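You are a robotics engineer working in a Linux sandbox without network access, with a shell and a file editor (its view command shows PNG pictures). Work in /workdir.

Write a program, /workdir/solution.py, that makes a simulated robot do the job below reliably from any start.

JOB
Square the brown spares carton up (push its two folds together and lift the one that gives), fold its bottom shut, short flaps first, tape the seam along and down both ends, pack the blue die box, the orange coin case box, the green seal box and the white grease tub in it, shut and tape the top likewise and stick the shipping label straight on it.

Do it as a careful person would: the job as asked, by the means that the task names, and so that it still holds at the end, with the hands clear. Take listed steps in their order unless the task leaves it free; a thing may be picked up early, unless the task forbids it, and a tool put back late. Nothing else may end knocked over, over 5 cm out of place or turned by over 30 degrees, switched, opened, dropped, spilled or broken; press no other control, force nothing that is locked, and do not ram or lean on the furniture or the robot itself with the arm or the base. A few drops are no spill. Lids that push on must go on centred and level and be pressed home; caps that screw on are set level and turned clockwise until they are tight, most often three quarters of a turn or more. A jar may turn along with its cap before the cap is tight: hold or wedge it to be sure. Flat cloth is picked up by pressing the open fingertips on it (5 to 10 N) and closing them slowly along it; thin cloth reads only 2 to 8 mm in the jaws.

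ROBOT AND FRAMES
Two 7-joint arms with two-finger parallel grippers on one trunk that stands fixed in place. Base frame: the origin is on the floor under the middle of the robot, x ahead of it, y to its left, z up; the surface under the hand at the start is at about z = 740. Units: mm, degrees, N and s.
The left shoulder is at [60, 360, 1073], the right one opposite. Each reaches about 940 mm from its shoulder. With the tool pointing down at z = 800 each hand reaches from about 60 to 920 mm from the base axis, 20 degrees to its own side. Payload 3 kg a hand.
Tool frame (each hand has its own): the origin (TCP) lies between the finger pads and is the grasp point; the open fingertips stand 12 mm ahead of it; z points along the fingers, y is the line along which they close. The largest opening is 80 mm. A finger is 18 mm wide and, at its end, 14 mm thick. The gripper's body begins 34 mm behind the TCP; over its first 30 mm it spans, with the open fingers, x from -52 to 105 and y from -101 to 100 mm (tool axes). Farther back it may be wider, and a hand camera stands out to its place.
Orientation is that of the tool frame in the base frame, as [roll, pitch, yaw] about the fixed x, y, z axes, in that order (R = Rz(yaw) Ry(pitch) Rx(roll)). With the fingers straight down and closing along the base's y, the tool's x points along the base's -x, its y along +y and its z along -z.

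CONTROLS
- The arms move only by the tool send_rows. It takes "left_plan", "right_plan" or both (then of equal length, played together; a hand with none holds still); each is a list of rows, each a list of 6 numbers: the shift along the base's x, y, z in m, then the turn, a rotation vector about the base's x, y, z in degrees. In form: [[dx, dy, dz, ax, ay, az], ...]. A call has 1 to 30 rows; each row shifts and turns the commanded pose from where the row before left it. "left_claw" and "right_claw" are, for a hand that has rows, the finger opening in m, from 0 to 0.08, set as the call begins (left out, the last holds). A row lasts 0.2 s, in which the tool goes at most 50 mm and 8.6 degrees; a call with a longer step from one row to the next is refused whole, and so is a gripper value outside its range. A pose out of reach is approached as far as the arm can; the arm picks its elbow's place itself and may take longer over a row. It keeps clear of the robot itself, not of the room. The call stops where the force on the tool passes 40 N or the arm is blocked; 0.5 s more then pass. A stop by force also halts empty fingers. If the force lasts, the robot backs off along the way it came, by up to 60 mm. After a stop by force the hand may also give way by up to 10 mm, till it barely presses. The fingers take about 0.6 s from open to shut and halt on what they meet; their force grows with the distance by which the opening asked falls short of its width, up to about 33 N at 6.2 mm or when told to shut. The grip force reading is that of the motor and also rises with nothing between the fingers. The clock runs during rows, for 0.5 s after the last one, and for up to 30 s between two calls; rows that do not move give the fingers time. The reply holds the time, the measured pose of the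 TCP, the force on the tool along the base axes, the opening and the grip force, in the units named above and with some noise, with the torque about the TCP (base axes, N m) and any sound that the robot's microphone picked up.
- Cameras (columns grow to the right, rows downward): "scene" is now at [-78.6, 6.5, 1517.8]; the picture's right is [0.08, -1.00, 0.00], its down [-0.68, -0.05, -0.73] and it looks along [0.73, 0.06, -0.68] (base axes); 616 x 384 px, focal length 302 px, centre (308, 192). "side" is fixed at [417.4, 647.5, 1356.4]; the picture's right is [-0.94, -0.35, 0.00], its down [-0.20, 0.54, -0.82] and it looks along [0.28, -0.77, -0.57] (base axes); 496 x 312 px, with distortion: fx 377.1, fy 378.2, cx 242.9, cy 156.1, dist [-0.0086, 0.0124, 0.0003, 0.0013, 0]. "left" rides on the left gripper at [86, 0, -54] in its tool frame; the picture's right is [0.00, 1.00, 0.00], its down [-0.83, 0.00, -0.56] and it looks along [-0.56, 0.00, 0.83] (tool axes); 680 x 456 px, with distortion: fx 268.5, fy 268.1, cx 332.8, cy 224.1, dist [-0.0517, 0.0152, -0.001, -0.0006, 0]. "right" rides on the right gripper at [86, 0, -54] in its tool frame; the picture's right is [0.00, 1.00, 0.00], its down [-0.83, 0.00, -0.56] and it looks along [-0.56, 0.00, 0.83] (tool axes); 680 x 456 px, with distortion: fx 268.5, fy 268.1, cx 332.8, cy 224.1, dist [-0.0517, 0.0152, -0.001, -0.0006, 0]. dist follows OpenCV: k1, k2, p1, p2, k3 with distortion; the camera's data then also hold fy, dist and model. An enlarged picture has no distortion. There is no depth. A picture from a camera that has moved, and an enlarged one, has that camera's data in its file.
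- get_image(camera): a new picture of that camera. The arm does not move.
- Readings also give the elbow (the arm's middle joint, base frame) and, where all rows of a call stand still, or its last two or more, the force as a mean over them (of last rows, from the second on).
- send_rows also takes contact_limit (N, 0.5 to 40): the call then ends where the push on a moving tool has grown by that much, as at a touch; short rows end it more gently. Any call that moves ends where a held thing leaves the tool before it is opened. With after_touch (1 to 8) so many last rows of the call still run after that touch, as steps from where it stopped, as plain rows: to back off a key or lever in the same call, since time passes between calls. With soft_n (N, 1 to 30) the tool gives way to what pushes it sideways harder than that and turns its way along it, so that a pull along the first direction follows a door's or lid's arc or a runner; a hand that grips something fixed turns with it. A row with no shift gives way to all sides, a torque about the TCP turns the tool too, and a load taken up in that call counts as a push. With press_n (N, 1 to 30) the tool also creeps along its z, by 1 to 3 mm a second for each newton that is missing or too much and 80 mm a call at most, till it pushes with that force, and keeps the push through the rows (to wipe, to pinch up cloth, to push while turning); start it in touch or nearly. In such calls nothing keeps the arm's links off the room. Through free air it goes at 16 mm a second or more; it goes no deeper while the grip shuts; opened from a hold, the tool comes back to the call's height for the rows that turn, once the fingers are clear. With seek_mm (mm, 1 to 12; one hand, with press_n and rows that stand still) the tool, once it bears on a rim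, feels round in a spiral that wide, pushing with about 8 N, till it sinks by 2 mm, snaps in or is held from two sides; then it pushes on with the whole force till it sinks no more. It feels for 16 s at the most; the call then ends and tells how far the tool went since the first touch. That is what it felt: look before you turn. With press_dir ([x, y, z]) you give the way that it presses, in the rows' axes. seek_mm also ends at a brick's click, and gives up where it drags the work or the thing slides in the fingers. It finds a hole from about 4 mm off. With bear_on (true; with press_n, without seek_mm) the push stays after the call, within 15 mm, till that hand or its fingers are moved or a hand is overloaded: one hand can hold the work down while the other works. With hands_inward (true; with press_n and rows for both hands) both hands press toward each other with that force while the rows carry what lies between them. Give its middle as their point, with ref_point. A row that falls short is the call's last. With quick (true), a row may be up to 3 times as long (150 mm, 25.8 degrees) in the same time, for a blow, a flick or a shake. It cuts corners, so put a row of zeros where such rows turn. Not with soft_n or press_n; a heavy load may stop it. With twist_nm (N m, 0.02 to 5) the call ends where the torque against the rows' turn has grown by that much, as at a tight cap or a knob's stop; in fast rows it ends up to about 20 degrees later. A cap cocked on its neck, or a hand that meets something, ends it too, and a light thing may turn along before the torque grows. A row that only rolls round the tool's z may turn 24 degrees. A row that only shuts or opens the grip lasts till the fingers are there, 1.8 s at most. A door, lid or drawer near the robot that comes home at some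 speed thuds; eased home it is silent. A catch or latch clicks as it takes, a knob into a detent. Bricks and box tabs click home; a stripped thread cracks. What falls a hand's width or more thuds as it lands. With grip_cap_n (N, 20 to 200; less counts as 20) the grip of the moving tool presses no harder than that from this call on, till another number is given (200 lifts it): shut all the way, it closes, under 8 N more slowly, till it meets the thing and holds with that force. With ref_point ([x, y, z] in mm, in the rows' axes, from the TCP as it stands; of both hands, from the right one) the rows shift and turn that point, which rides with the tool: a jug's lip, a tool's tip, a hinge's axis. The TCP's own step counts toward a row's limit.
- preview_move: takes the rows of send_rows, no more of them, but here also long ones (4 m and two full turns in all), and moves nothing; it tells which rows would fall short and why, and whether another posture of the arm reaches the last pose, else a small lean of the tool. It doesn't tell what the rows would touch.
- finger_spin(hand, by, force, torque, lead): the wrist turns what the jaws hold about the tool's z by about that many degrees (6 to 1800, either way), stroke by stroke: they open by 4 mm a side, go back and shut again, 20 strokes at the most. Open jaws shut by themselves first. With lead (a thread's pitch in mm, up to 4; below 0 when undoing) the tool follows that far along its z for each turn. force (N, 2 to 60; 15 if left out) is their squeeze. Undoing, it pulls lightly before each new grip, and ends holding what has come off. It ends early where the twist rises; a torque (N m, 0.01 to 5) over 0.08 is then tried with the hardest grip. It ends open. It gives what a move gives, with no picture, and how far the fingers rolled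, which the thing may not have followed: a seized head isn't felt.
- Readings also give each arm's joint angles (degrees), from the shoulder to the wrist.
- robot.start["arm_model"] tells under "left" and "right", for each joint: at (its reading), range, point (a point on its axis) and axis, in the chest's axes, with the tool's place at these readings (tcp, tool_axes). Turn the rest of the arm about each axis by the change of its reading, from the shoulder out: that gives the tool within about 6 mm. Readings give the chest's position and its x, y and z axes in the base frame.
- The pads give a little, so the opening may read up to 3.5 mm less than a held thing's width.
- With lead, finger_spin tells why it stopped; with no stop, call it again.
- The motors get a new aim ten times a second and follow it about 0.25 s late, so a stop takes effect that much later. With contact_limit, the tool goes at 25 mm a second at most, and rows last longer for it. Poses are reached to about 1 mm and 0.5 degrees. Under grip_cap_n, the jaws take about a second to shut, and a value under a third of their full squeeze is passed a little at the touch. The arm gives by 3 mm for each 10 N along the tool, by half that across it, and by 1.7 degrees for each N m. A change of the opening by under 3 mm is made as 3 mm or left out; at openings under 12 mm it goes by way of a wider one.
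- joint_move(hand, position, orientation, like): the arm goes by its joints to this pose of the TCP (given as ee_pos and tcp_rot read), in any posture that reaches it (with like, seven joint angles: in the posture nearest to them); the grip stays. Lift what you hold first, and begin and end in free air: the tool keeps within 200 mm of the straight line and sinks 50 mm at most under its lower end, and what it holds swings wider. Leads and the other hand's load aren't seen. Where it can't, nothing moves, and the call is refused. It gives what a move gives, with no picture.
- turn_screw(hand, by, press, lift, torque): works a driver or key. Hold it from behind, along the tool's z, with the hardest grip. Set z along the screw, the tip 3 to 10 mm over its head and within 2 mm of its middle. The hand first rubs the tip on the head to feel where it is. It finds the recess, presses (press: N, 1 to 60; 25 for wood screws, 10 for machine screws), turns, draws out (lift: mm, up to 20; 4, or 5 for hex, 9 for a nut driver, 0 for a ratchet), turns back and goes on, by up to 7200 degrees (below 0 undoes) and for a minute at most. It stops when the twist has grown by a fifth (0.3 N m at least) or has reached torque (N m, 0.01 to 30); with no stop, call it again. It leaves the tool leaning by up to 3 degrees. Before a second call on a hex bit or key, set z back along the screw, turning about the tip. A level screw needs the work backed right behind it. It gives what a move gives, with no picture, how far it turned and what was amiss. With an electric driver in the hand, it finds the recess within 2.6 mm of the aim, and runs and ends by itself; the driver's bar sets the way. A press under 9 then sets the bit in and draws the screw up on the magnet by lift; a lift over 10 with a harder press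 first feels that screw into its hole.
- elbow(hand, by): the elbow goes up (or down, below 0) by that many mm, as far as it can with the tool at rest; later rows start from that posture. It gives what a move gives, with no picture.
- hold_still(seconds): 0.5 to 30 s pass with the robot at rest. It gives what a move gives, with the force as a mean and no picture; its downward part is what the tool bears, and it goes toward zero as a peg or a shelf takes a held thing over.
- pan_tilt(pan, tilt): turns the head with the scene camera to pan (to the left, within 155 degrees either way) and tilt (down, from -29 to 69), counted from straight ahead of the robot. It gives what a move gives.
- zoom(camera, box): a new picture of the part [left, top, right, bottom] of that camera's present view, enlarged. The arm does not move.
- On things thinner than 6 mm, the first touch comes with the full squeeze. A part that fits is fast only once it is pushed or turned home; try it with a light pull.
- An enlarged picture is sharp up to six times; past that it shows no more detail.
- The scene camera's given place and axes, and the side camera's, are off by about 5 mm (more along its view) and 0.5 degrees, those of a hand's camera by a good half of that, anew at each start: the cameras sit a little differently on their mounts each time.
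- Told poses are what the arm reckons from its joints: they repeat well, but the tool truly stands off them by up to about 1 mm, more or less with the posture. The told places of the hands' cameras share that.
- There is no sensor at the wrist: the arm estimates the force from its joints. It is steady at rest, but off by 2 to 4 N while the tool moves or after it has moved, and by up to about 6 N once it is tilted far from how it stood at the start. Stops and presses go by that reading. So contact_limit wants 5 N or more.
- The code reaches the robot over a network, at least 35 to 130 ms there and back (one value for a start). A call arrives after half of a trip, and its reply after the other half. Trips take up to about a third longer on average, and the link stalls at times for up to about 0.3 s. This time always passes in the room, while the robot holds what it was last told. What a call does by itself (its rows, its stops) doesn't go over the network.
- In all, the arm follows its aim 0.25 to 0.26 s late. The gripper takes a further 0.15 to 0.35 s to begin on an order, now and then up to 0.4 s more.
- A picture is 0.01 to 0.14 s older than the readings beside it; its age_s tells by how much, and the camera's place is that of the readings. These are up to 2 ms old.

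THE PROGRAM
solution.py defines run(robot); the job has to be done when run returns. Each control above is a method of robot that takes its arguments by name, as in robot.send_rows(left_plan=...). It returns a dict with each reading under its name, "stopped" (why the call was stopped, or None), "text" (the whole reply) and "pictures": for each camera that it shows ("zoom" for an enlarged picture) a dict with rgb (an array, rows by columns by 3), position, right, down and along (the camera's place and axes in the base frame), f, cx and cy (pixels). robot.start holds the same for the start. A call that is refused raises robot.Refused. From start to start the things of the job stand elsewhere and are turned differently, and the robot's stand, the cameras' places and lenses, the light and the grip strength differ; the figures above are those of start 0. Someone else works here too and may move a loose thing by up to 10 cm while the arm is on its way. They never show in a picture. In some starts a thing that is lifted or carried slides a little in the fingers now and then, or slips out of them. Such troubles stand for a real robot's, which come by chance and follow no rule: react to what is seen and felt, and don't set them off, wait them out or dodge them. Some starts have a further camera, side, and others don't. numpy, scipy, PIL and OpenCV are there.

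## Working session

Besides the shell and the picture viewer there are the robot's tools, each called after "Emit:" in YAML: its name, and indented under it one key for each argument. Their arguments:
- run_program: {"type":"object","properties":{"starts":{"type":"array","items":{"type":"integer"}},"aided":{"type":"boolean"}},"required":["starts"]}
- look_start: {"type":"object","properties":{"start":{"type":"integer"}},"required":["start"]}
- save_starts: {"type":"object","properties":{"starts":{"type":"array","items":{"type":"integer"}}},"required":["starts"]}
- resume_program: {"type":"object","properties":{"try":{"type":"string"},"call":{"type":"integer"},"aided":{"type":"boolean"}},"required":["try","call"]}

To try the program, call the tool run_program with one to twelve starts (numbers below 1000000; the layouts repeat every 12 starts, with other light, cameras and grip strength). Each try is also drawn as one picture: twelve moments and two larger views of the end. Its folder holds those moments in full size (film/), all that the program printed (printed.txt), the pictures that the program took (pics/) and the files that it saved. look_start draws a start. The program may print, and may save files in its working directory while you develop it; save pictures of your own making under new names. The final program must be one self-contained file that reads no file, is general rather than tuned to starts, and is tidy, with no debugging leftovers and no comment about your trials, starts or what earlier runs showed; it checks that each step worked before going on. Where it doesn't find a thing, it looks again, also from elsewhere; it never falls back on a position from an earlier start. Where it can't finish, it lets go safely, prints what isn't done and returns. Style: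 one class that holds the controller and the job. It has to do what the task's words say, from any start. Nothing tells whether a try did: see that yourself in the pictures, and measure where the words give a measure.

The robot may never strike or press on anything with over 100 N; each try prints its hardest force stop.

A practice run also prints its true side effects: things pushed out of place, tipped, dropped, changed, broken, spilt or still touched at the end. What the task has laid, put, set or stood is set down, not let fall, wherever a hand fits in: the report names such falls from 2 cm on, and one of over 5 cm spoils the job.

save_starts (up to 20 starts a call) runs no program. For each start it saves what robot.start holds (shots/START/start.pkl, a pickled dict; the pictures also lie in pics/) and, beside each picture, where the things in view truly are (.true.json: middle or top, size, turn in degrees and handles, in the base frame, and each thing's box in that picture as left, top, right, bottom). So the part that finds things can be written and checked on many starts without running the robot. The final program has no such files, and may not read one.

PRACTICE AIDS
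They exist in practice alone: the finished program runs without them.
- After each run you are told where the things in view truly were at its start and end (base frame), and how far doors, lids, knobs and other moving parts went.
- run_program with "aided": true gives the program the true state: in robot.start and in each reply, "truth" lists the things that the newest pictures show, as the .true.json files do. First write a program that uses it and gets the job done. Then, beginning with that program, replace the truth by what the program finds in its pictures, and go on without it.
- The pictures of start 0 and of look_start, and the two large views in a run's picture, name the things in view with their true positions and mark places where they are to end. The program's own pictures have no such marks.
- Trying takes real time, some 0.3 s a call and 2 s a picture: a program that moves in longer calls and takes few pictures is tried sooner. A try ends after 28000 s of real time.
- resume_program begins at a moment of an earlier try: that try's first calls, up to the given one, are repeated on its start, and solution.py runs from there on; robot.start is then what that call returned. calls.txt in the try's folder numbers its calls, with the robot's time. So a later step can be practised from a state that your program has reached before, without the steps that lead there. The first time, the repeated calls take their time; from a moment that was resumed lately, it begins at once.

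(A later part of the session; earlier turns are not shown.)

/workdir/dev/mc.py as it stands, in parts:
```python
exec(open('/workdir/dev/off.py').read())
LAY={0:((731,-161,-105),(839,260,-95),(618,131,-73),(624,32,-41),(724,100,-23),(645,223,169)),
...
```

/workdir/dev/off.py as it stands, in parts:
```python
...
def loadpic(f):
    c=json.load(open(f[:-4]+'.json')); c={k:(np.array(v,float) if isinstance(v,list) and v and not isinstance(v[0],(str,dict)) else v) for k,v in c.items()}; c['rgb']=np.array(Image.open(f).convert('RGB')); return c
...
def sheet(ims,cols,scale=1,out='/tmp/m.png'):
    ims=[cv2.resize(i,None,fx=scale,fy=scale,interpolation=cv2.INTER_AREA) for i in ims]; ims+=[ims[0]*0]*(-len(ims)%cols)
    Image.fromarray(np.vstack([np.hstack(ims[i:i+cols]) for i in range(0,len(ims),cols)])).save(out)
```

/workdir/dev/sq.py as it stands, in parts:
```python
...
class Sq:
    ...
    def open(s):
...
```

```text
truly, parts that move: brown spares carton back bottom flap turns from 90 (shut) to 0 (open) degrees: 0 at the start, 0 to 90.3 on the way, 90 at the end; brown spares carton front bottom flap turns from 90 (shut) to 0 (open) degrees: 0 at the start, 0 to 90.3 on the way, 90 at the end; brown spares carton left bottom flap turns from 90 (shut) to 0 (open) degrees: 0 at the start, 0 to 150.7 on the way, 89.7 at the end; brown spares carton right bottom flap turns from 90 (shut) to 0 (open) degrees: -0 at the start, -0 to 153.8 on the way, 89.7 at the end; brown spares carton back wall turns from 90 (shut) to 0 (open) degrees: 178 at the start, 46.4 to 178 on the way, 92.5 at the end; brown spares carton left wall turns from 90 (shut) to 0 (open) degrees: 2 at the start, 2 to 133.6 on the way, 87.5 at the end; brown spares carton back top flap turns from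 90 (shut) to 0 (open) degrees: 0 at the start, -130 to 90.3 on the way, 90.2 at the end; brown spares carton front top flap turns from 90 (shut) to 0 (open) degrees: 0 at the start, -130.4 to 90.3 on the way, 90.2 at the end

start 72: the program ran to its end; ended at 817 s after 347 calls; force stops 0; side effects: none; picture: runs/088_start72/film.png
truly, at the start (base frame, mm): brown spares carton middle [731.0, -161.0, 742.0], turned -105.0 degrees; blue die box middle [618.0, 131.0, 760.0], turned -73.0 degrees; brown spares carton inside top [688.0, -149.0, 818.0], turned -105.0 degrees; orange coin case box middle [624.0, 32.0, 757.0], turned -41.0 degrees; green seal box middle [724.0, 100.0, 752.0], turned -23.0 degrees; white grease tub middle [645.0, 223.0, 759.0], turned 169.0 degrees; shipping label middle [839.0, 260.0, 815.0], turned -95.0 degrees; brown spares carton back bottom flap middle [607.0, -283.0, 751.0], turned to 0.0 degrees (shut 90.0, open 0.0); brown spares carton front bottom flap middle [645.0, -138.0, 742.0], turned to 0.0 degrees (shut 90.0, open 0.0); brown spares carton left bottom flap middle [658.0, -105.0, 748.0], turned to 0.0 degrees (shut 90.0, open 0.0); brown spares carton back wall middle [693.0, -306.0, 751.0], turned to 178.0 degrees (shut 90.0, open 0.0); brown spares carton left wall middle [740.0, -127.0, 748.0], turned to 2.0 degrees (shut 90.0, open 0.0); brown spares carton back top flap middle [779.0, -328.0, 751.0], turned to 0.0 degrees (shut 90.0, open 0.0); brown spares carton front top flap middle [817.0, -183.0, 742.0], turned to 0.0 degrees (shut 90.0, open 0.0); brown spares carton left top flap middle [822.0, -148.0, 748.0], turned to 0.0 degrees (shut 90.0, open 0.0); label feeder middle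 [865.0, 257.0, 777.0], turned -95.0 degrees
truly, at the end (base frame, mm): brown spares carton middle [631.0, -182.0, 792.0], turned 167.0 degrees; blue die box middle [638.0, -151.0, 765.0], turned -13.0 degrees; brown spares carton inside top [648.0, -107.0, 748.0], turned 167.0 degrees; orange coin case box middle [649.0, -86.0, 761.0], turned -103.0 degrees; green seal box middle [651.0, -82.0, 791.0], turned -104.0 degrees; white grease tub middle [636.0, -151.0, 804.0], turned 170.0 degrees; shipping label middle [651.0, -73.0, 845.0], turned -101.0 degrees; brown spares carton back top flap middle [651.0, -68.0, 843.0], turned to 90.2 degrees (shut 90.0, open 0.0); brown spares carton right top flap middle [574.0, -89.0, 838.0], turned to 91.4 degrees (shut 90.0, open 0.0); brown spares carton front top flap middle [640.0, -145.0, 843.0], turned to 90.2 degrees (shut 90.0, open 0.0); brown spares carton back wall middle [659.0, -31.0, 792.0], turned to 92.5 degrees (shut 90.0, open 0.0)
truly, parts that move: brown spares carton back bottom flap turns from 90 (shut) to 0 (open) degrees: 0 at the start, 0 to 90.4 on the way, 90 at the end; brown spares carton front bottom flap turns from 90 (shut) to 0 (open) degrees: 0 at the start, 0 to 90.3 on the way, 90 at the end; brown spares carton left bottom flap turns from 90 (shut) to 0 (open) degrees: 0 at the start, 0 to 153.9 on the way, 89.7 at the end; brown spares carton back wall turns from 90 (shut) to 0 (open) degrees: 178 at the start, 46 to 178 on the way, 92.5 at the end; brown spares carton left wall turns from 90 (shut) to 0 (open) degrees: 2 at the start, 2 to 134 on the way, 87.5 at the end; brown spares carton back top flap turns from 90 (shut) to 0 (open) degrees: 0 at the start, -132.8 to 90.3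 on the way, 90.2 at the end; brown spares carton front top flap turns from 90 (shut) to 0 (open) degrees: 0 at the start, -129.9 to 90.3 on the way, 90.2 at the end; brown spares carton left top flap turns from 90 (shut) to 0 (open) degrees: 0 at the start, 0 to 155.3 on the way, 90.9 at the end

start 73: the program ran to its end; ended at 898 s after 387 calls; force stops 0; side effects: none; picture: runs/088_start73/film.png
truly, at the start (base frame, mm): brown spares carton middle [779.0, -288.0, 742.0], turned -108.0 degrees; blue die box middle [766.0, -56.0, 760.0], turned -111.0 degrees; brown spares carton inside top [737.0, -274.0, 818.0], turned -108.0 degrees; orange coin case box middle [800.0, 133.0, 757.0], turned 7.0 degrees; green seal box middle [689.0, 45.0, 752.0], turned 58.0 degrees; white grease tub middle [849.0, -109.0, 759.0], turned 0.0 degrees; shipping label middle [891.0, 54.0, 815.0], turned -94.0 degrees; brown spares carton back bottom flap middle [648.0, -402.0, 751.0], turned to 0.0 degrees (shut 90.0, open 0.0); brown spares carton right bottom flap middle [641.0, -437.0, 744.0], turned to -0.0 degrees (shut 90.0, open 0.0); brown spares carton front bottom flap middle [695.0, -260.0, 742.0], turned to 0.0 degrees (shut 90.0, open 0.0); label feeder middle [917.0, 52.0, 777.0], turned -94.0 degrees; brown spares carton left bottom flap middle [710.0, -228.0, 748.0], turned to 0.0 degrees (shut 90.0, open 0.0); brown spares carton back wall middle [732.0, -430.0, 751.0], turned to 178.0 degrees (shut 90.0, open 0.0)
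truly, at the end (base frame, mm): brown spares carton middle [658.0, -287.0, 792.0], turned 169.0 degrees; blue die box middle [663.0, -254.0, 765.0], turned -11.0 degrees; brown spares carton inside top [672.0, -212.0, 748.0], turned 169.0 degrees; orange coin case box middle [673.0, -186.0, 761.0], turned 79.0 degrees; green seal box middle [675.0, -183.0, 791.0], turned 79.0 degrees; white grease tub middle [663.0, -253.0, 804.0], turned -101.0 degrees; shipping label middle [669.0, -176.0, 847.0], turned -100.0 degrees; brown spares carton front top flap middle [665.0, -250.0, 843.0], turned to 90.2 degrees (shut 90.0, open 0.0); brown spares carton right top flap middle [597.0, -195.0, 839.0], turned to 89.9 degrees (shut 90.0, open 0.0); brown spares carton right wall middle [559.0, -190.0, 792.0], turned to 87.5 degrees (shut 90.0, open 0.0); brown spares carton left top flap middle [741.0, -227.0, 839.0], turned to 89.9 degrees (shut 90.0, open 0.0); brown spares carton back top flap middle [673.0, -173.0, 843.0], turned to 90.2 degrees (shut 90.0, open 0.0); brown spares carton front bottom flap middle [665.0, -250.0, 742.0], turned to 90.0 degrees (shut 90.0, open 0.0)
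truly, parts that move: brown spares carton back bottom flap turns from 90 (shut) to 0 (open) degrees: 0 at the start, -0.4 to 90.3 on the way, 90 at the end; brown spares carton right bottom flap turns from 90 (shut) to 0 (open) degrees: -0 at the start, -0 to 158.4 on the way, 89.7 at the end; brown spares carton front bottom flap turns from 90 (shut) to 0 (open) degrees: 0 at the start, 0 to 90.3 on the way, 90 at the end; brown spares carton left bottom flap turns from 90 (shut) to 0 (open) degrees: 0 at the start, 0 to 150.7 on the way, 89.7 at the end; brown spares carton back wall turns from 90 (shut) to 0 (open) degrees: 178 at the start, 46.9 to 178 on the way, 92.5 at the end; brown spares carton back top flap turns from 90 (shut) to 0 (open) degrees: 0 at the start, -129 to 90.3 on the way, 90.2 at the end; brown spares carton left wall turns from 90 (shut) to 0 (open) degrees: 2 at the start, 2 to 133.1 on the way, 87.5 at the end; brown spares carton front top flap turns from 90 (shut) to 0 (open) degrees: 0 at the start, -130.7 to 90.3 on the way, 90.2 at the end

start 74: the program ran to its end; ended at 891 s after 401 calls; force stops 0; side effects: none; picture: runs/088_start74/film.png
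truly, at the start (base frame, mm): brown spares carton middle [744.0, -262.0, 742.0], turned -77.0 degrees; blue die box middle [649.0, 120.0, 760.0], turned 111.0 degrees; brown spares carton inside top [701.0, -272.0, 818.0], turned -77.0 degrees; orange coin case box middle [741.0, 237.0, 757.0], turned 103.0 degrees; green seal box middle [744.0, -64.0, 752.0], turned -52.0 degrees; white grease tub middle [729.0, 45.0, 759.0], turned -98.0 degrees; shipping label middle [870.0, 94.0, 815.0], turned -67.0 degrees; brown spares carton left bottom flap middle [654.0, -247.0, 748.0], turned to 0.0 degrees (shut 90.0, open 0.0); brown spares carton front bottom flap middle [658.0, -282.0, 742.0], turned to 0.0 degrees (shut 90.0, open 0.0); brown spares carton left wall middle [737.0, -228.0, 748.0], turned to 2.0 degrees (shut 90.0, open 0.0); brown spares carton back bottom flap middle [691.0, -428.0, 751.0], turned to 0.0 degrees (shut 90.0, open 0.0); brown spares carton back wall middle [777.0, -408.0, 751.0], turned to 178.0 degrees (shut 90.0, open 0.0); brown spares carton left top flap middle [820.0, -209.0, 748.0], turned to 0.0 degrees (shut 90.0, open 0.0); brown spares carton front top flap middle [831.0, -243.0, 742.0], turned to 0.0 degrees (shut 90.0, open 0.0)
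truly, at the end (base frame, mm): brown spares carton middle [608.0, -287.0, 792.0], turned 167.0 degrees; blue die box middle [614.0, -255.0, 765.0], turned 167.0 degrees; brown spares carton inside top [625.0, -212.0, 748.0], turned 167.0 degrees; orange coin case box middle [626.0, -190.0, 761.0], turned 77.0 degrees; green seal box middle [628.0, -184.0, 791.0], turned 77.0 degrees; white grease tub middle [616.0, -253.0, 804.0], turned -94.0 degrees; shipping label middle [624.0, -179.0, 845.0], turned -103.0 degrees; brown spares carton front top flap middle [616.0, -250.0, 843.0], turned to 90.2 degrees (shut 90.0, open 0.0); brown spares carton right top flap middle [550.0, -194.0, 839.0], turned to 90.0 degrees (shut 90.0, open 0.0); brown spares carton left top flap middle [693.0, -229.0, 839.0], turned to 89.9 degrees (shut 90.0, open 0.0); brown spares carton back top flap middle [627.0, -173.0, 843.0], turned to 90.2 degrees (shut 90.0, open 0.0); brown spares carton right wall middle [513.0, -187.0, 792.0], turned to 87.5 degrees (shut 90.0, open 0.0); brown spares carton front bottom flap middle [616.0, -250.0, 742.0], turned to 90.0 degrees (shut 90.0, open 0.0); brown spares carton left wall middle [731.0, -236.0, 792.0], turned to 87.5 degrees (shut 90.0, open 0.0)
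truly, parts that move: brown spares carton left bottom flap turns from 90 (shut) to 0 (open) degrees: 0 at the start, 0 to 150.3 on the way, 89.7 at the end; brown spares carton front bottom flap turns from 90 (shut) to 0 (open) degrees: 0 at the start, -0.1 to 90.3 on the way, 90 at the end; brown spares carton left wall turns from 90 (shut) to 0 (open) degrees: 2 at the start, 2 to 132.2 on the way, 87.5 at the end; brown spares carton back bottom flap turns from 90 (shut) to 0 (open) degrees: 0 at the start, 0 to 90.3 on the way, 90 at the end; brown spares carton back wall turns from 90 (shut) to 0 (open) degrees: 178 at the start, 47.8 to 178 on the way, 92.5 at the end; brown spares carton left top flap turns from 90 (shut) to 0 (open) degrees: 0 at the start, 0 to 153.1 on the way, 89.9 at the end; brown spares carton front top flap turns from 90 (shut) to 0 (open) degrees: 0 at the start, -131.6 to 90.3 on the way, 90.2 at the end; brown spares carton back top flap turns from 90 (shut) to 0 (open) degrees: 0 at the start, -127.7 to 90.3 on the way, 90.2 at the end

start 75: the program ran to its end; ended at 117 s after 73 calls; force stops 0; side effects: sp grease is still touched; picture: runs/088_start75/film.png
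truly, at the start (base frame, mm): brown spares carton middle [774.0, -256.0, 742.0], turned -112.0 degrees; blue die box middle [672.0, 71.0, 760.0], turned 82.0 degrees; brown spares carton inside top [732.0, -240.0, 818.0], turned -112.0 degrees; orange coin case box middle [763.0, 204.0, 757.0], turned -12.0 degrees; green seal box middle [591.0, 237.0, 752.0], turned 98.0 degrees; white grease tub middle [649.0, -78.0, 759.0], turned 80.0 degrees; shipping label middle [856.0, -19.0, 815.0], turned -70.0 degrees; brown spares carton back bottom flap middle [636.0, -363.0, 751.0], turned to 0.0 degrees (shut 90.0, open 0.0); brown spares carton right bottom flap middle [627.0, -397.0, 744.0], turned to -0.0 degrees (shut 90.0, open 0.0); brown spares carton front bottom flap middle [691.0, -223.0, 742.0], turned to 0.0 degrees (shut 90.0, open 0.0); brown spares carton left bottom flap middle [708.0, -192.0, 748.0], turned to 0.0 degrees (shut 90.0, open 0.0); brown spares carton back wall middle [719.0, -395.0, 751.0], turned to 178.0 degrees (shut 90.0, open 0.0)
truly, at the end (base frame, mm): blue die box middle [612.0, 398.0, 760.0], turned -14.0 degrees; brown spares carton inside top [732.0, -240.0, 818.0], turned -112.0 degrees; orange coin case box middle [637.0, 320.0, 757.0], turned 75.0 degrees; green seal box middle [636.0, 560.0, 752.0], turned 76.0 degrees; white grease tub middle [521.0, 287.0, 1078.0], turned 64.0 degrees; shipping label middle [856.0, -19.0, 815.0], turned -70.0 degrees; brown spares carton right bottom flap middle [627.0, -397.0, 744.0], turned to -0.0 degrees (shut 90.0, open 0.0); brown spares carton back bottom flap middle [636.0, -363.0, 751.0], turned to 0.0 degrees (shut 90.0, open 0.0); brown spares carton back wall middle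 [719.0, -395.0, 751.0], turned to 178.0 degrees (shut 90.0, open 0.0); brown spares carton back top flap middle [801.0, -428.0, 751.0], turned to 0.0 degrees (shut 90.0, open 0.0)
truly, parts that move: brown spares carton back bottom flap turns from 90 (shut) to 0 (open) degrees: 0 at the start, 0 to 0 on the way, 0 at the end; brown spares carton right bottom flap turns from 90 (shut) to 0 (open) degrees: -0 at the start, -0 to -0 on the way, -0 at the end; brown spares carton front bottom flap turns from 90 (shut) to 0 (open) degrees: 0 at the start, 0 to 0 on the way, 0 at the end; brown spares carton left bottom flap turns from 90 (shut) to 0 (open) degrees: 0 at the start, 0 to 0 on the way, 0 at the end; brown spares carton back wall turns from 90 (shut) to 0 (open) degrees: 178 at the start, 178 to 178 on the way, 178 at the end; brown spares carton back top flap turns from 90 (shut) to 0 (open) degrees: 0 at the start, 0 to 0 on the way, 0 at the end; brown spares carton left wall turns from 90 (shut) to 0 (open) degrees: 2 at the start, 2 to 2 on the way, 2 at the end; brown spares carton front top flap turns from 90 (shut) to 0 (open) degrees: 0 at the start, 0 to 0 on the way, 0 at the end
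Stopped because cannot find the grease tub. Not done: move the goods aside; square the carton up; stand the carton up; fold the bottom shut; tape the bottom; turn the carton upright; pack the goods; fold the top shut; tape the top; stick the label on

start 76: the program ran to its end; ended at 1032 s after 435 calls; force stops 0; side effects: none; picture: runs/088_start76/film.png
truly, at the start (base frame, mm): brown spares carton middle [740.0, -195.0, 742.0], turned -90.0 degrees; blue die box middle [602.0, -34.0, 760.0], turned -86.0 degrees; brown spares carton inside top [695.0, -195.0, 818.0], turned -90.0 degrees; orange coin case box middle [739.0, 206.0, 757.0], turned -27.0 degrees; green seal box middle [602.0, 131.0, 752.0], turned 76.0 degrees; white grease tub middle [848.0, -49.0, 759.0], turned -10.0 degrees; shipping label middle [845.0, 90.0, 815.0], turned -90.0 degrees; brown spares carton back bottom flap middle [651.0, -345.0, 751.0], turned to 0.0 degrees (shut 90.0, open 0.0); brown spares carton back wall middle [740.0, -345.0, 751.0], turned to 178.0 degrees (shut 90.0, open 0.0); brown spares carton front bottom flap middle [651.0, -195.0, 742.0], turned to 0.0 degrees (shut 90.0, open 0.0); brown spares carton right wall middle [740.0, -380.0, 744.0], turned to 2.0 degrees (shut 90.0, open 0.0); brown spares carton left bottom flap middle [655.0, -160.0, 748.0], turned to 0.0 degrees (shut 90.0, open 0.0); brown spares carton left wall middle [740.0, -160.0, 748.0], turned to 2.0 degrees (shut 90.0, open 0.0); brown spares carton back top flap middle [829.0, -345.0, 751.0], turned to 0.0 degrees (shut 90.0, open 0.0); brown spares carton right top flap middle [825.0, -380.0, 744.0], turned to -0.0 degrees (shut 90.0, open 0.0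); brown spares carton front top flap middle [829.0, -195.0, 742.0], turned to 0.0 degrees (shut 90.0, open 0.0)
truly, at the end (base frame, mm): brown spares carton middle [626.0, -186.0, 792.0], turned 168.0 degrees; blue die box middle [631.0, -155.0, 765.0], turned -12.0 degrees; brown spares carton inside top [642.0, -111.0, 748.0], turned 168.0 degrees; orange coin case box middle [641.0, -90.0, 761.0], turned -102.0 degrees; green seal box middle [644.0, -84.0, 791.0], turned 77.0 degrees; white grease tub middle [632.0, -156.0, 804.0], turned -111.0 degrees; shipping label middle [642.0, -74.0, 845.0], turned -100.0 degrees; red tape gun middle [757.0, -607.0, 769.0], turned 11.0 degrees; brown spares carton front top flap middle [634.0, -148.0, 843.0], turned to 90.2 degrees (shut 90.0, open 0.0); brown spares carton back top flap middle [643.0, -72.0, 843.0], turned to 90.2 degrees (shut 90.0, open 0.0); brown spares carton right top flap middle [567.0, -94.0, 839.0], turned to 90.3 degrees (shut 90.0, open 0.0); brown spares carton back wall middle [651.0, -34.0, 792.0], turned to 92.5 degrees (shut 90.0, open 0.0)
truly, parts that move: brown spares carton back bottom flap turns from 90 (shut) to 0 (open) degrees: 0 at the start, 0 to 90.3 on the way, 90 at the end; brown spares carton back wall turns from 90 (shut) to 0 (open) degrees: 178 at the start, 46.8 to 178 on the way, 92.5 at the end; brown spares carton front bottom flap turns from 90 (shut) to 0 (open) degrees: 0 at the start, -0.2 to 90.3 on the way, 90 at the end; brown spares carton right wall turns from 90 (shut) to 0 (open) degrees: 2 at the start, 2 to 133.2 on the way, 87.5 at the end; brown spares carton left bottom flap turns from 90 (shut) to 0 (open) degrees: 0 at the start, 0 to 152.1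 on the way, 89.7 at the end; brown spares carton left wall turns from 90 (shut) to 0 (open) degrees: 2 at the start, 2 to 133.2 on the way, 87.5 at the end; brown spares carton back top flap turns from 90 (shut) to 0 (open) degrees: 0 at the start, -128.4 to 90.3 on the way, 90.2 at the end; brown spares carton right top flap turns from 90 (shut) to 0 (open) degrees: -0 at the start, -0 to 154.3 on the way, 90.3 at the end

start 77: the program ran to its end; ended at 897 s after 382 calls; force stops 0; side effects: none; picture: runs/088_start77/film.png
truly, at the start (base frame, mm): brown spares carton middle [687.0, -273.0, 742.0], turned -91.0 degrees; blue die box middle [637.0, -22.0, 760.0], turned 30.0 degrees; brown spares carton inside top [643.0, -273.0, 818.0], turned -91.0 degrees; orange coin case box middle [785.0, 179.0, 757.0], turned -136.0 degrees; green seal box middle [742.0, 63.0, 752.0], turned 88.0 degrees; white grease tub middle [761.0, -83.0, 759.0], turned -122.0 degrees; shipping label middle [873.0, -28.0, 815.0], turned -108.0 degrees; brown spares carton front bottom flap middle [599.0, -272.0, 742.0], turned to 0.0 degrees (shut 90.0, open 0.0); brown spares carton left bottom flap middle [603.0, -237.0, 748.0], turned to 0.0 degrees (shut 90.0, open 0.0); brown spares carton back bottom flap middle [597.0, -422.0, 751.0], turned to 0.0 degrees (shut 90.0, open 0.0); brown spares carton left wall middle [688.0, -238.0, 748.0], turned to 2.0 degrees (shut 90.0, open 0.0); brown spares carton back wall middle [686.0, -423.0, 751.0], turned to 178.0 degrees (shut 90.0, open 0.0); brown spares carton right bottom flap middle [600.0, -457.0, 744.0], turned to -0.0 degrees (shut 90.0, open 0.0); brown spares carton right wall middle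 [685.0, -458.0, 744.0], turned to 2.0 degrees (shut 90.0, open 0.0); brown spares carton left top flap middle [773.0, -239.0, 748.0], turned to 0.0 degrees (shut 90.0, open 0.0); brown spares carton front top flap middle [776.0, -274.0, 742.0], turned to 0.0 degrees (shut 90.0, open 0.0)
truly, at the end (base frame, mm): brown spares carton middle [608.0, -290.0, 792.0], turned 168.0 degrees; blue die box middle [613.0, -260.0, 765.0], turned -11.0 degrees; brown spares carton inside top [624.0, -215.0, 748.0], turned 168.0 degrees; orange coin case box middle [624.0, -195.0, 761.0], turned -102.0 degrees; green seal box middle [626.0, -188.0, 791.0], turned 79.0 degrees; white grease tub middle [614.0, -257.0, 804.0], turned 46.0 degrees; shipping label middle [626.0, -177.0, 845.0], turned -101.0 degrees; brown spares carton front top flap middle [616.0, -252.0, 843.0], turned to 90.2 degrees (shut 90.0, open 0.0); brown spares carton right top flap middle [549.0, -197.0, 839.0], turned to 89.9 degrees (shut 90.0, open 0.0); brown spares carton left top flap middle [693.0, -231.0, 838.0], turned to 91.8 degrees (shut 90.0, open 0.0); red tape gun middle [734.0, -606.0, 769.0], turned 11.0 degrees; brown spares carton back top flap middle [626.0, -176.0, 843.0], turned to 90.1 degrees (shut 90.0, open 0.0); brown spares carton right wall middle [512.0, -191.0, 792.0], turned to 87.4 degrees (shut 90.0, open 0.0); brown spares carton front bottom flap middle [616.0, -252.0, 742.0], turned to 89.9 degrees (shut 90.0, open 0.0); brown spares carton left wall middle [730.0, -237.0, 792.0], turned to 87.4 degrees (shut 90.0, open 0.0); brown spares carton right bottom flap middle [549.0, -197.0, 745.0], turned to 89.7 degrees (shut 90.0, open 0.0)
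truly, parts that move: brown spares carton front bottom flap turns from 90 (shut) to 0 (open) degrees: 0 at the start, -0.3 to 90.3 on the way, 89.9 at the end; brown spares carton left bottom flap turns from 90 (shut) to 0 (open) degrees: 0 at the start, 0 to 150.7 on the way, 89.7 at the end; brown spares carton back bottom flap turns from 90 (shut) to 0 (open) degrees: 0 at the start, 0 to 90.3 on the way, 89.9 at the end; brown spares carton left wall turns from 90 (shut) to 0 (open) degrees: 2 at the start, 2 to 133.4 on the way, 87.4 at the end; brown spares carton back wall turns from 90 (shut) to 0 (open) degrees: 178 at the start, 46.6 to 178 on the way, 92.6 at the end; brown spares carton right bottom flap turns from 90 (shut) to 0 (open) degrees: -0 at the start, -0 to 157.4 on the way, 89.7 at the end; brown spares carton right wall turns from 90 (shut) to 0 (open) degrees: 2 at the start, 2 to 133.4 on the way, 87.4 at the end; brown spares carton left top flap turns from 90 (shut) to 0 (open) degrees: 0 at the start, 0 to 156.8 on the way, 91.8 at the end

start 78: the program ran to its end; ended at 877 s after 391 calls; force stops 0; side effects: none; picture: runs/088_start78/film.png
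truly, at the start (base frame, mm): brown spares carton middle [740.0, -195.0, 742.0], turned -90.0 degrees; blue die box middle [631.0, 43.0, 760.0], turned 98.0 degrees; brown spares carton inside top [695.0, -195.0, 818.0], turned -90.0 degrees; orange coin case box middle [756.0, 55.0, 757.0], turned -59.0 degrees; green seal box middle [618.0, 190.0, 752.0], turned 16.0 degrees; white grease tub middle [783.0, -30.0, 759.0], turned 105.0 degrees; shipping label middle [845.0, 90.0, 815.0], turned -90.0 degrees; brown spares carton back bottom flap middle [651.0, -345.0, 751.0], turned to 0.0 degrees (shut 90.0, open 0.0); brown spares carton right bottom flap middle [655.0, -380.0, 744.0], turned to -0.0 degrees (shut 90.0, open 0.0); brown spares carton front bottom flap middle [651.0, -195.0, 742.0], turned to 0.0 degrees (shut 90.0, open 0.0); brown spares carton back wall middle [740.0, -345.0, 751.0], turned to 178.0 degrees (shut 90.0, open 0.0); brown spares carton left bottom flap middle [655.0, -160.0, 748.0], turned to 0.0 degrees (shut 90.0, open 0.0); brown spares carton right wall middle [740.0, -380.0, 744.0], turned to 2.0 degrees (shut 90.0, open 0.0); brown spares carton left wall middle [740.0, -160.0, 748.0], turned to 2.0 degrees (shut 90.0, open 0.0); brown spares carton back top flap middle [829.0, -345.0, 751.0], turned to 0.0 degrees (shut 90.0, open 0.0); label feeder middle [871.0, 90.0, 777.0], turned -90.0 degrees
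truly, at the end (base frame, mm): brown spares carton middle [613.0, -290.0, 792.0], turned 168.0 degrees; brown spares carton inside top [629.0, -215.0, 748.0], turned 168.0 degrees; orange coin case box middle [629.0, -193.0, 761.0], turned -102.0 degrees; white grease tub middle [619.0, -260.0, 804.0], turned 2.0 degrees; shipping label middle [628.0, -179.0, 845.0], turned -100.0 degrees; brown spares carton front top flap middle [621.0, -253.0, 843.0], turned to 90.2 degrees (shut 90.0, open 0.0); brown spares carton right top flap middle [554.0, -198.0, 839.0], turned to 90.2 degrees (shut 90.0, open 0.0); brown spares carton left top flap middle [698.0, -231.0, 839.0], turned to 89.9 degrees (shut 90.0, open 0.0); brown spares carton back top flap middle [631.0, -176.0, 843.0], turned to 90.2 degrees (shut 90.0, open 0.0); brown spares carton right wall middle [516.0, -191.0, 792.0], turned to 87.5 degrees (shut 90.0, open 0.0); red tape gun middle [755.0, -605.0, 769.0], turned 10.0 degrees; brown spares carton front bottom flap middle [621.0, -253.0, 742.0], turned to 90.0 degrees (shut 90.0, open 0.0); brown spares carton left wall middle [735.0, -237.0, 792.0], turned to 87.5 degrees (shut 90.0, open 0.0); brown spares carton right bottom flap middle [554.0, -198.0, 745.0], turned to 89.7 degrees (shut 90.0, open 0.0)
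truly, parts that move: brown spares carton back bottom flap turns from 90 (shut) to 0 (open) degrees: 0 at the start, 0 to 90.3 on the way, 90 at the end; brown spares carton right bottom flap turns from 90 (shut) to 0 (open) degrees: -0 at the start, -0 to 158 on the way, 89.7 at the end; brown spares carton front bottom flap turns from 90 (shut) to 0 (open) degrees: 0 at the start, -0.2 to 90.3 on the way, 90 at the end; brown spares carton back wall turns from 90 (shut) to 0 (open) degrees: 178 at the start, 46.2 to 178 on the way, 92.5 at the end; brown spares carton left bottom flap turns from 90 (shut) to 0 (open) degrees: 0 at the start, 0 to 148.5 on the way, 89.7 at the end; brown spares carton right wall turns from 90 (shut) to 0 (open) degrees: 2 at the start, 2 to 133.8 on the way, 87.5 at the end; brown spares carton left wall turns from 90 (shut) to 0 (open) degrees: 2 at the start, 2 to 133.8 on the way, 87.5 at the end; brown spares carton back top flap turns from 90 (shut) to 0 (open) degrees: 0 at the start, -129.5 to 90.3 on the way, 90.2 at the end

start 79: the program ran to its end; ended at 857 s after 357 calls; force stops 0; side effects: none; picture: runs/088_start79/film.png
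truly, at the start (base frame, mm): brown spares carton middle [697.0, -229.0, 742.0], turned -100.0 degrees; blue die box middle [628.0, -48.0, 760.0], turned -16.0 degrees; brown spares carton inside top [654.0, -221.0, 818.0], turned -100.0 degrees; orange coin case box middle [638.0, 75.0, 757.0], turned -170.0 degrees; green seal box middle [721.0, 201.0, 752.0], turned 88.0 degrees; white grease tub middle [757.0, 55.0, 759.0], turned 48.0 degrees; shipping label middle [855.0, 32.0, 815.0], turned -87.0 degrees; brown spares carton back bottom flap middle [583.0, -361.0, 751.0], turned to 0.0 degrees (shut 90.0, open 0.0); brown spares carton right bottom flap middle [581.0, -396.0, 744.0], turned to -0.0 degrees (shut 90.0, open 0.0); brown spares carton front bottom flap middle [610.0, -214.0, 742.0], turned to 0.0 degrees (shut 90.0, open 0.0); brown spares carton left bottom flap middle [620.0, -180.0, 748.0], turned to 0.0 degrees (shut 90.0, open 0.0); brown spares carton back wall middle [671.0, -377.0, 751.0], turned to 178.0 degrees (shut 90.0, open 0.0); brown spares carton right wall middle [665.0, -412.0, 744.0], turned to 2.0 degrees (shut 90.0, open 0.0); brown spares carton left wall middle [704.0, -195.0, 748.0], turned to 2.0 degrees (shut 90.0, open 0.0); brown spares carton back top flap middle [758.0, -393.0, 751.0], turned to 0.0 degrees (shut 90.0, open 0.0); label feeder middle [881.0, 34.0, 777.0], turned -87.0 degrees
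truly, at the end (base frame, mm): brown spares carton middle [618.0, -288.0, 792.0], turned 168.0 degrees; blue die box middle [624.0, -257.0, 765.0], turned -12.0 degrees; brown spares carton inside top [634.0, -213.0, 748.0], turned 168.0 degrees; orange coin case box middle [637.0, -192.0, 761.0], turned -102.0 degrees; green seal box middle [638.0, -187.0, 791.0], turned 78.0 degrees; white grease tub middle [624.0, -256.0, 804.0], turned 125.0 degrees; shipping label middle [634.0, -181.0, 845.0], turned -101.0 degrees; brown spares carton front top flap middle [626.0, -251.0, 843.0], turned to 90.2 degrees (shut 90.0, open 0.0); brown spares carton right top flap middle [559.0, -196.0, 839.0], turned to 89.9 degrees (shut 90.0, open 0.0); brown spares carton left top flap middle [702.0, -229.0, 839.0], turned to 90.5 degrees (shut 90.0, open 0.0); brown spares carton back top flap middle [636.0, -174.0, 843.0], turned to 90.2 degrees (shut 90.0, open 0.0); brown spares carton right wall middle [521.0, -189.0, 792.0], turned to 87.5 degrees (shut 90.0, open 0.0); brown spares carton front bottom flap middle [626.0, -251.0, 742.0], turned to 90.0 degrees (shut 90.0, open 0.0); red tape gun middle [781.0, -592.0, 769.0], turned 17.0 degrees; brown spares carton left wall middle [740.0, -236.0, 792.0], turned to 87.5 degrees (shut 90.0, open 0.0); brown spares carton right bottom flap middle [559.0, -196.0, 745.0], turned to 89.7 degrees (shut 90.0, open 0.0)
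truly, parts that move: brown spares carton back bottom flap turns from 90 (shut) to 0 (open) degrees: 0 at the start, 0 to 90.3 on the way, 90 at the end; brown spares carton right bottom flap turns from 90 (shut) to 0 (open) degrees: -0 at the start, -0 to 158.2 on the way, 89.7 at the end; brown spares carton front bottom flap turns from 90 (shut) to 0 (open) degrees: 0 at the start, -0.1 to 90.3 on the way, 90 at the end; brown spares carton left bottom flap turns from 90 (shut) to 0 (open) degrees: 0 at the start, 0 to 150.2 on the way, 89.7 at the end; brown spares carton back wall turns from 90 (shut) to 0 (open) degrees: 178 at the start, 45.5 to 178 on the way, 92.5 at the end; brown spares carton right wall turns from 90 (shut) to 0 (open) degrees: 2 at the start, 2 to 134.5 on the way, 87.5 at the end; brown spares carton left wall turns from 90 (shut) to 0 (open) degrees: 2 at the start, 2 to 134.5 on the way, 87.5 at the end; brown spares carton back top flap turns from 90 (shut) to 0 (open) degrees: 0 at the start, -128 to 90.3 on the way, 90.2 at the end

start 80: the program ran to its end; ended at 890 s after 397 calls; force stops 0; side effects: none; picture: runs/088_start80/film.png
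truly, at the start (base frame, mm): brown spares carton middle [696.0, -210.0, 742.0], turned -94.0 degrees; blue die box middle [684.0, -40.0, 760.0], turned -161.0 degrees; brown spares carton inside top [651.0, -207.0, 818.0], turned -94.0 degrees; orange coin case box middle [695.0, 220.0, 757.0], turned 128.0 degrees; green seal box middle [714.0, 88.0, 752.0], turned 151.0 degrees; white grease tub middle [877.0, -55.0, 759.0], turned -67.0 degrees; shipping label middle [838.0, 151.0, 815.0], turned -87.0 degrees; brown spares carton back bottom flap middle [597.0, -354.0, 751.0], turned to 0.0 degrees (shut 90.0, open 0.0); brown spares carton front bottom flap middle [607.0, -204.0, 742.0], turned to 0.0 degrees (shut 90.0, open 0.0); brown spares carton left bottom flap middle [614.0, -169.0, 748.0], turned to 0.0 degrees (shut 90.0, open 0.0); brown spares carton back wall middle [685.0, -360.0, 751.0], turned to 178.0 degrees (shut 90.0, open 0.0); label feeder middle [864.0, 153.0, 777.0], turned -87.0 degrees; brown spares carton left wall middle [698.0, -175.0, 748.0], turned to 2.0 degrees (shut 90.0, open 0.0); brown spares carton back top flap middle [774.0, -366.0, 751.0], turned to 0.0 degrees (shut 90.0, open 0.0); brown spares carton front top flap middle [784.0, -217.0, 742.0], turned to 0.0 degrees (shut 90.0, open 0.0); brown spares carton left top flap middle [783.0, -181.0, 748.0], turned to 0.0 degrees (shut 90.0, open 0.0)
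truly, at the end (base frame, mm): brown spares carton middle [634.0, -185.0, 792.0], turned 166.0 degrees; blue die box middle [642.0, -153.0, 765.0], turned 166.0 degrees; green seal box middle [658.0, -83.0, 791.0], turned -104.0 degrees; white grease tub middle [643.0, -152.0, 804.0], turned -171.0 degrees; shipping label middle [658.0, -74.0, 845.0], turned -103.0 degrees; red tape gun middle [756.0, -564.0, 769.0], turned -4.0 degrees; brown spares carton front top flap middle [644.0, -148.0, 843.0], turned to 90.2 degrees (shut 90.0, open 0.0); brown spares carton right top flap middle [579.0, -90.0, 839.0], turned to 89.9 degrees (shut 90.0, open 0.0); brown spares carton back top flap middle [657.0, -71.0, 843.0], turned to 90.2 degrees (shut 90.0, open 0.0); brown spares carton back wall middle [666.0, -34.0, 792.0], turned to 92.4 degrees (shut 90.0, open 0.0)
truly, parts that move: brown spares carton back bottom flap turns from 90 (shut) to 0 (open) degrees: 0 at the start, 0 to 90.3 on the way, 90 at the end; brown spares carton front bottom flap turns from 90 (shut) to 0 (open) degrees: 0 at the start, -0.1 to 90.3 on the way, 90 at the end; brown spares carton left bottom flap turns from 90 (shut) to 0 (open) degrees: 0 at the start, 0 to 150.3 on the way, 89.7 at the end; brown spares carton back wall turns from 90 (shut) to 0 (open) degrees: 178 at the start, 46.2 to 178 on the way, 92.4 at the end; brown spares carton left wall turns from 90 (shut) to 0 (open) degrees: 2 at the start, 2 to 133.8 on the way, 87.6 at the end; brown spares carton back top flap turns from 90 (shut) to 0 (open) degrees: 0 at the start, -128.3 to 90.3 on the way, 90.2 at the end; brown spares carton front top flap turns from 90 (shut) to 0 (open) degrees: 0 at the start, -131.8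 to 90.4 on the way, 90.2 at the end; brown spares carton left top flap turns from 90 (shut) to 0 (open) degrees: 0 at the start, 0 to 157.5 on the way, 92.4 at the end
```

```bash
cd /workdir; head -c 600 runs/088_start69/calls.txt; echo; tail -22 runs/088_start69/calls.txt | cut -c1-160; ls runs/088_start69/pics/*.png | tail -8; echo; tail -22 runs/088_start75/calls.txt | cut -c1-200; ls runs/088_start75/pics/*.png | tail -9; wc -l /tmp/mc1.txt; grep -c FAIL /tmp/mc1.txt
```

```text
1 1.8 s send_rows
2 1.9 s get_image
3 2.1 s get_image
4 2.3 s get_image
5 2.6 s get_image
6 2.9 s get_image
7 3.0 s get_image
8 3.2 s get_image
9 3.4 s get_image
10 3.7 s get_image
11 3.9 s get_image
12 7.5 s send_rows
13 8.7 s send_rows
14 8.8 s get_image
15 10.1 s send_rows
16 11.3 s send_rows
17 13.9 s send_rows
18 15.7 s send_rows
19 16.9 s send_rows
20 20.1 s send_rows
21 22.9 s send_rows
22 24.7 s send_rows
23 26.7 s send_rows
24 26.8 s get_image
25 32.3 s send_rows
26 33.5 s send_rows
27 33.5 s get_image
28 34.9 s send_rows
29 36.3 s send_rows
30 38.9 s send_rows
31 40.7 s send_rows
32 
69 110.8 s send_rows
70 110.9 s get_image
71 117.5 s send_rows
72 120.1 s send_rows
73 125.5 s send_rows
74 130.7 s send_rows
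75 133.3 s send_rows
76 137.1 s send_rows
77 140.6 s send_rows
78 144.1 s send_rows
79 147.6 s send_rows
80 152.4 s joint_move
81 154.8 s send_rows
82 154.9 s get_image
83 155.0 s get_image
84 158.1 s send_rows
85 158.2 s get_image
86 159.9 s send_rows
87 160.0 s get_image
88 161.9 s send_rows
89 161.9 s get_image
90 165.4 s send_rows
runs/088_start69/pics/078_left.png
runs/088_start69/pics/080_right.png
runs/088_start69/pics/087_right.png
runs/088_start69/pics/104_left.png
runs/088_start69/pics/105_right.png
runs/088_start69/pics/107_right.png
runs/088_start69/pics/109_right.png
runs/088_start69/pics/112_right.png

52 78.7 s get_image
53 80.1 s send_rows
54 83.5 s send_rows
55 84.5 s send_rows
56 84.6 s get_image
57 85.9 s send_rows
58 87.2 s send_rows
59 89.8 s send_rows
60 91.6 s send_rows
61 92.8 s send_rows
62 98.0 s send_rows
63 102.0 s send_rows
64 103.8 s send_rows
65 105.8 s send_rows
66 106.0 s get_image
67 109.4 s send_rows
68 109.5 s get_image
69 111.3 s send_rows
70 111.4 s get_image
71 113.8 s send_rows
72 113.8 s get_image
73 117.3 s send_rows
runs/088_start75/pics/044_left.png
runs/088_start75/pics/047_left.png
runs/088_start75/pics/051_left.png
runs/088_start75/pics/064_left.png
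runs/088_start75/pics/069_left.png
runs/088_start75/pics/082_left.png
runs/088_start75/pics/085_left.png
runs/088_start75/pics/087_left.png
runs/088_start75/pics/089_left.png
400 /tmp/mc1.txt
6
```

View /workdir/runs/088_start70/film.png

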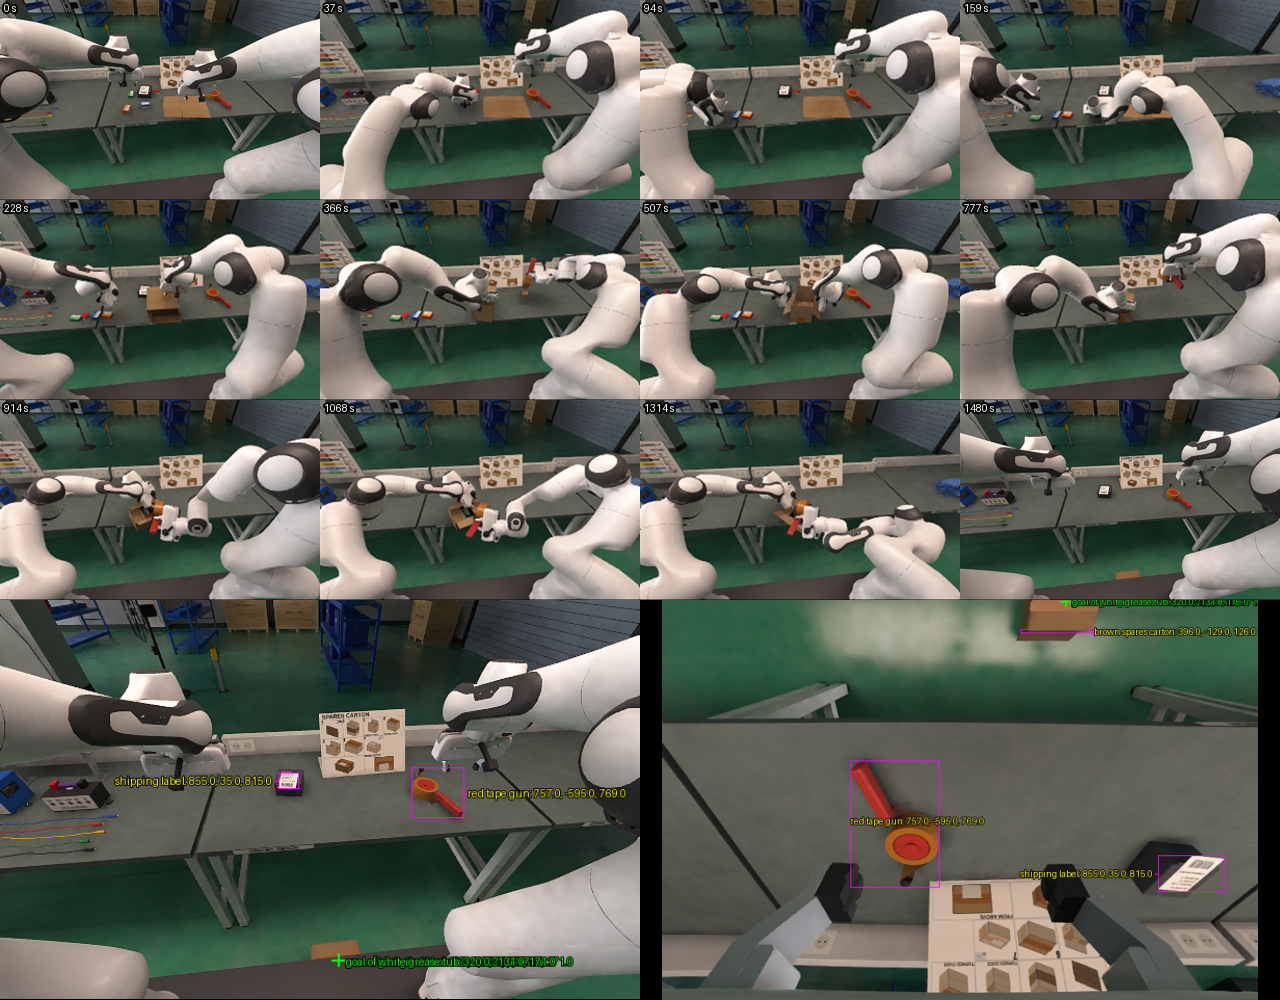

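```bash
cd /workdir; awk '$2>725 && $2<960' runs/088_start70/calls.txt | awk '{printf "%s:%s%s ", $1,$2,($4=="send_rows"?"":"("substr($4,1,3)")")}'; echo; ls runs/088_start70/film; ls runs/088_start70/pics/*.png | sed 's/.*\///' | tr '\n' ' '; cat runs/088_start70/pics/$(ls runs/088_start70/pics | grep json | tail -1) | head -c 700
```

```text
320:727.4 321:729.3 322:730.8 323:732.6 324:737.0 325:738.3 326:740.3 327:740.4(get) 328:742.5 329:744.1 330:745.6 331:749.8 332:749.8(get) 333:751.9 334:754.9 335:756.9 336:758.0 337:759.6 338:759.7(get) 339:761.2 340:761.2(get) 341:762.6 342:764.2 343:765.8 344:765.8(get) 345:767.1 346:769.7 347:771.7 348:773.0 349:775.0 350:777.0 351:777.1(get) 352:779.2 353:783.1 354:784.9 355:786.0 356:787.6 357:787.6(get) 358:789.0 359:789.1(get) 360:790.5 361:792.1 362:793.6 363:793.7(get) 364:795.1 365:797.7 366:799.6 367:801.0 368:802.8 369:807.4 370:808.9 371:810.8 372:810.9(get) 373:812.6 374:814.2 375:818.3 376:818.4(get) 377:820.5 378:822.6 379:823.8 380:825.6 381:826.6 382:828.3 383:828.4(get) 384:829.9 385:830.0(get) 386:831.4 387:832.9 388:834.5 389:834.5(get) 390:836.0 391:838.5 392:840.3 393:841.7 394:843.9 395:845.8 396:847.4 397:847.5(get) 398:848.9 399:850.1 400:851.6 401:851.7(get) 402:853.1 403:855.7 404:857.6 405:859.1 406:860.3 407:864.6 408:866.0 409:868.0 410:868.1(get) 411:870.6 412:873.2 413:875.9 414:879.1 415:882.4 416:883.1 417:885.1 418:886.2 419:891.0 420:895.2 421:898.1 422:902.9 423:907.5 424:914.1 425:916.4 426:919.4 427:921.0 428:926.3 429:929.4 430:931.1 431:936.7 432:939.6 433:941.4 434:942.8 435:946.1 436:947.7 437:952.6 438:952.6(get) 439:954.8 440:958.5 
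00_0s.png
01_37s.png
02_94s.png
03_159s.png
04_228s.png
05_366s.png
06_507s.png
07_777s.png
08_914s.png
09_1068s.png
10_1314s.png
11_1480s.png
000_left.png 000_right.png 000_scene.png 000_side.png 002_left.png 003_right.png 004_right.png 005_right.png 006_left.png 007_left.png 008_left.png 009_left.png 010_left.png 011_left.png 015_left.png 028_left.png 031_left.png 044_left.png 050_left.png 057_left.png 061_left.png 074_left.png 078_right.png 085_right.png 090_right.png 104_right.png 110_left.png 122_left.png 124_right.png 130_right.png 145_left.png 146_right.png 154_left.png 155_right.png 165_left.png 166_right.png 174_left.png 175_right.png 187_right.png 191_right.png 201_right.png 226_right.png 232_right.png 236_left.png 237_right.png 241_right.png 243_right.png 253_left.png 254_right.png 262_left.png 263_right.png 267_left.png 281_left.png 283_left.png 287_left.png 301_left.png 305_left.png 318_left.png 322_left.png 335_left.png 339_left.png 340_right.png 348_left.png 349_right.png 360_right.png 364_right.png 374_right.png 379_right.png 385_right.png 387_right.png 391_right.png 399_right.png 405_right.png 407_right.png 411_right.png 420_right.png 425_right.png 432_right.png 434_right.png 438_right.png 446_right.png 450_right.png 460_right.png 489_right.png 496_right.png 498_right.png 502_right.png 509_right.png 515_right.png 517_right.png 521_right.png 531_right.png 562_right.png 569_right.png 571_right.png 575_right.png 585_right.png 616_right.png 622_right.png 624_right.png 628_right.png 638_right.png 670_right.png 676_right.png 678_right.png 682_right.png 691_right.png 722_right.png 729_right.png {"position": [596.3, -620.1, 978.2], "right": [-0.0002, 1.0, -0.0045], "down": [0.8258, 0.0027, 0.564], "along": [0.564, -0.0037, -0.8258], "f": 268.5, "cx": 332.8, "cy":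 224.1, "fy": 268.1, "dist": [-0.0517, 0.0152, -0.001, -0.0006, 0], "model": "radial", "age_s": 0.082}
```

```bash
cd /workdir; rm -f /tmp/m.png; python3 - <<'E'
exec(open('/workdir/dev/off.py').read())
ims=[]
for n in (360,364,374,379,385,387,391,399,405,407,411,420,425,432,434,438,446,450,460,489):
    im=np.array(Image.open(f'/workdir/runs/088_start70/pics/{n}_right.png').convert('RGB')); c=loadpic(f'/workdir/runs/088_start70/pics/{n}_right.png')
    cv2.putText(im,f"{n} {c['position'].round()}",(5,30),0,1,(255,255,0),2); ims.append(im)
sheet(ims,5,0.45)
E
```

```text
(no output)
```

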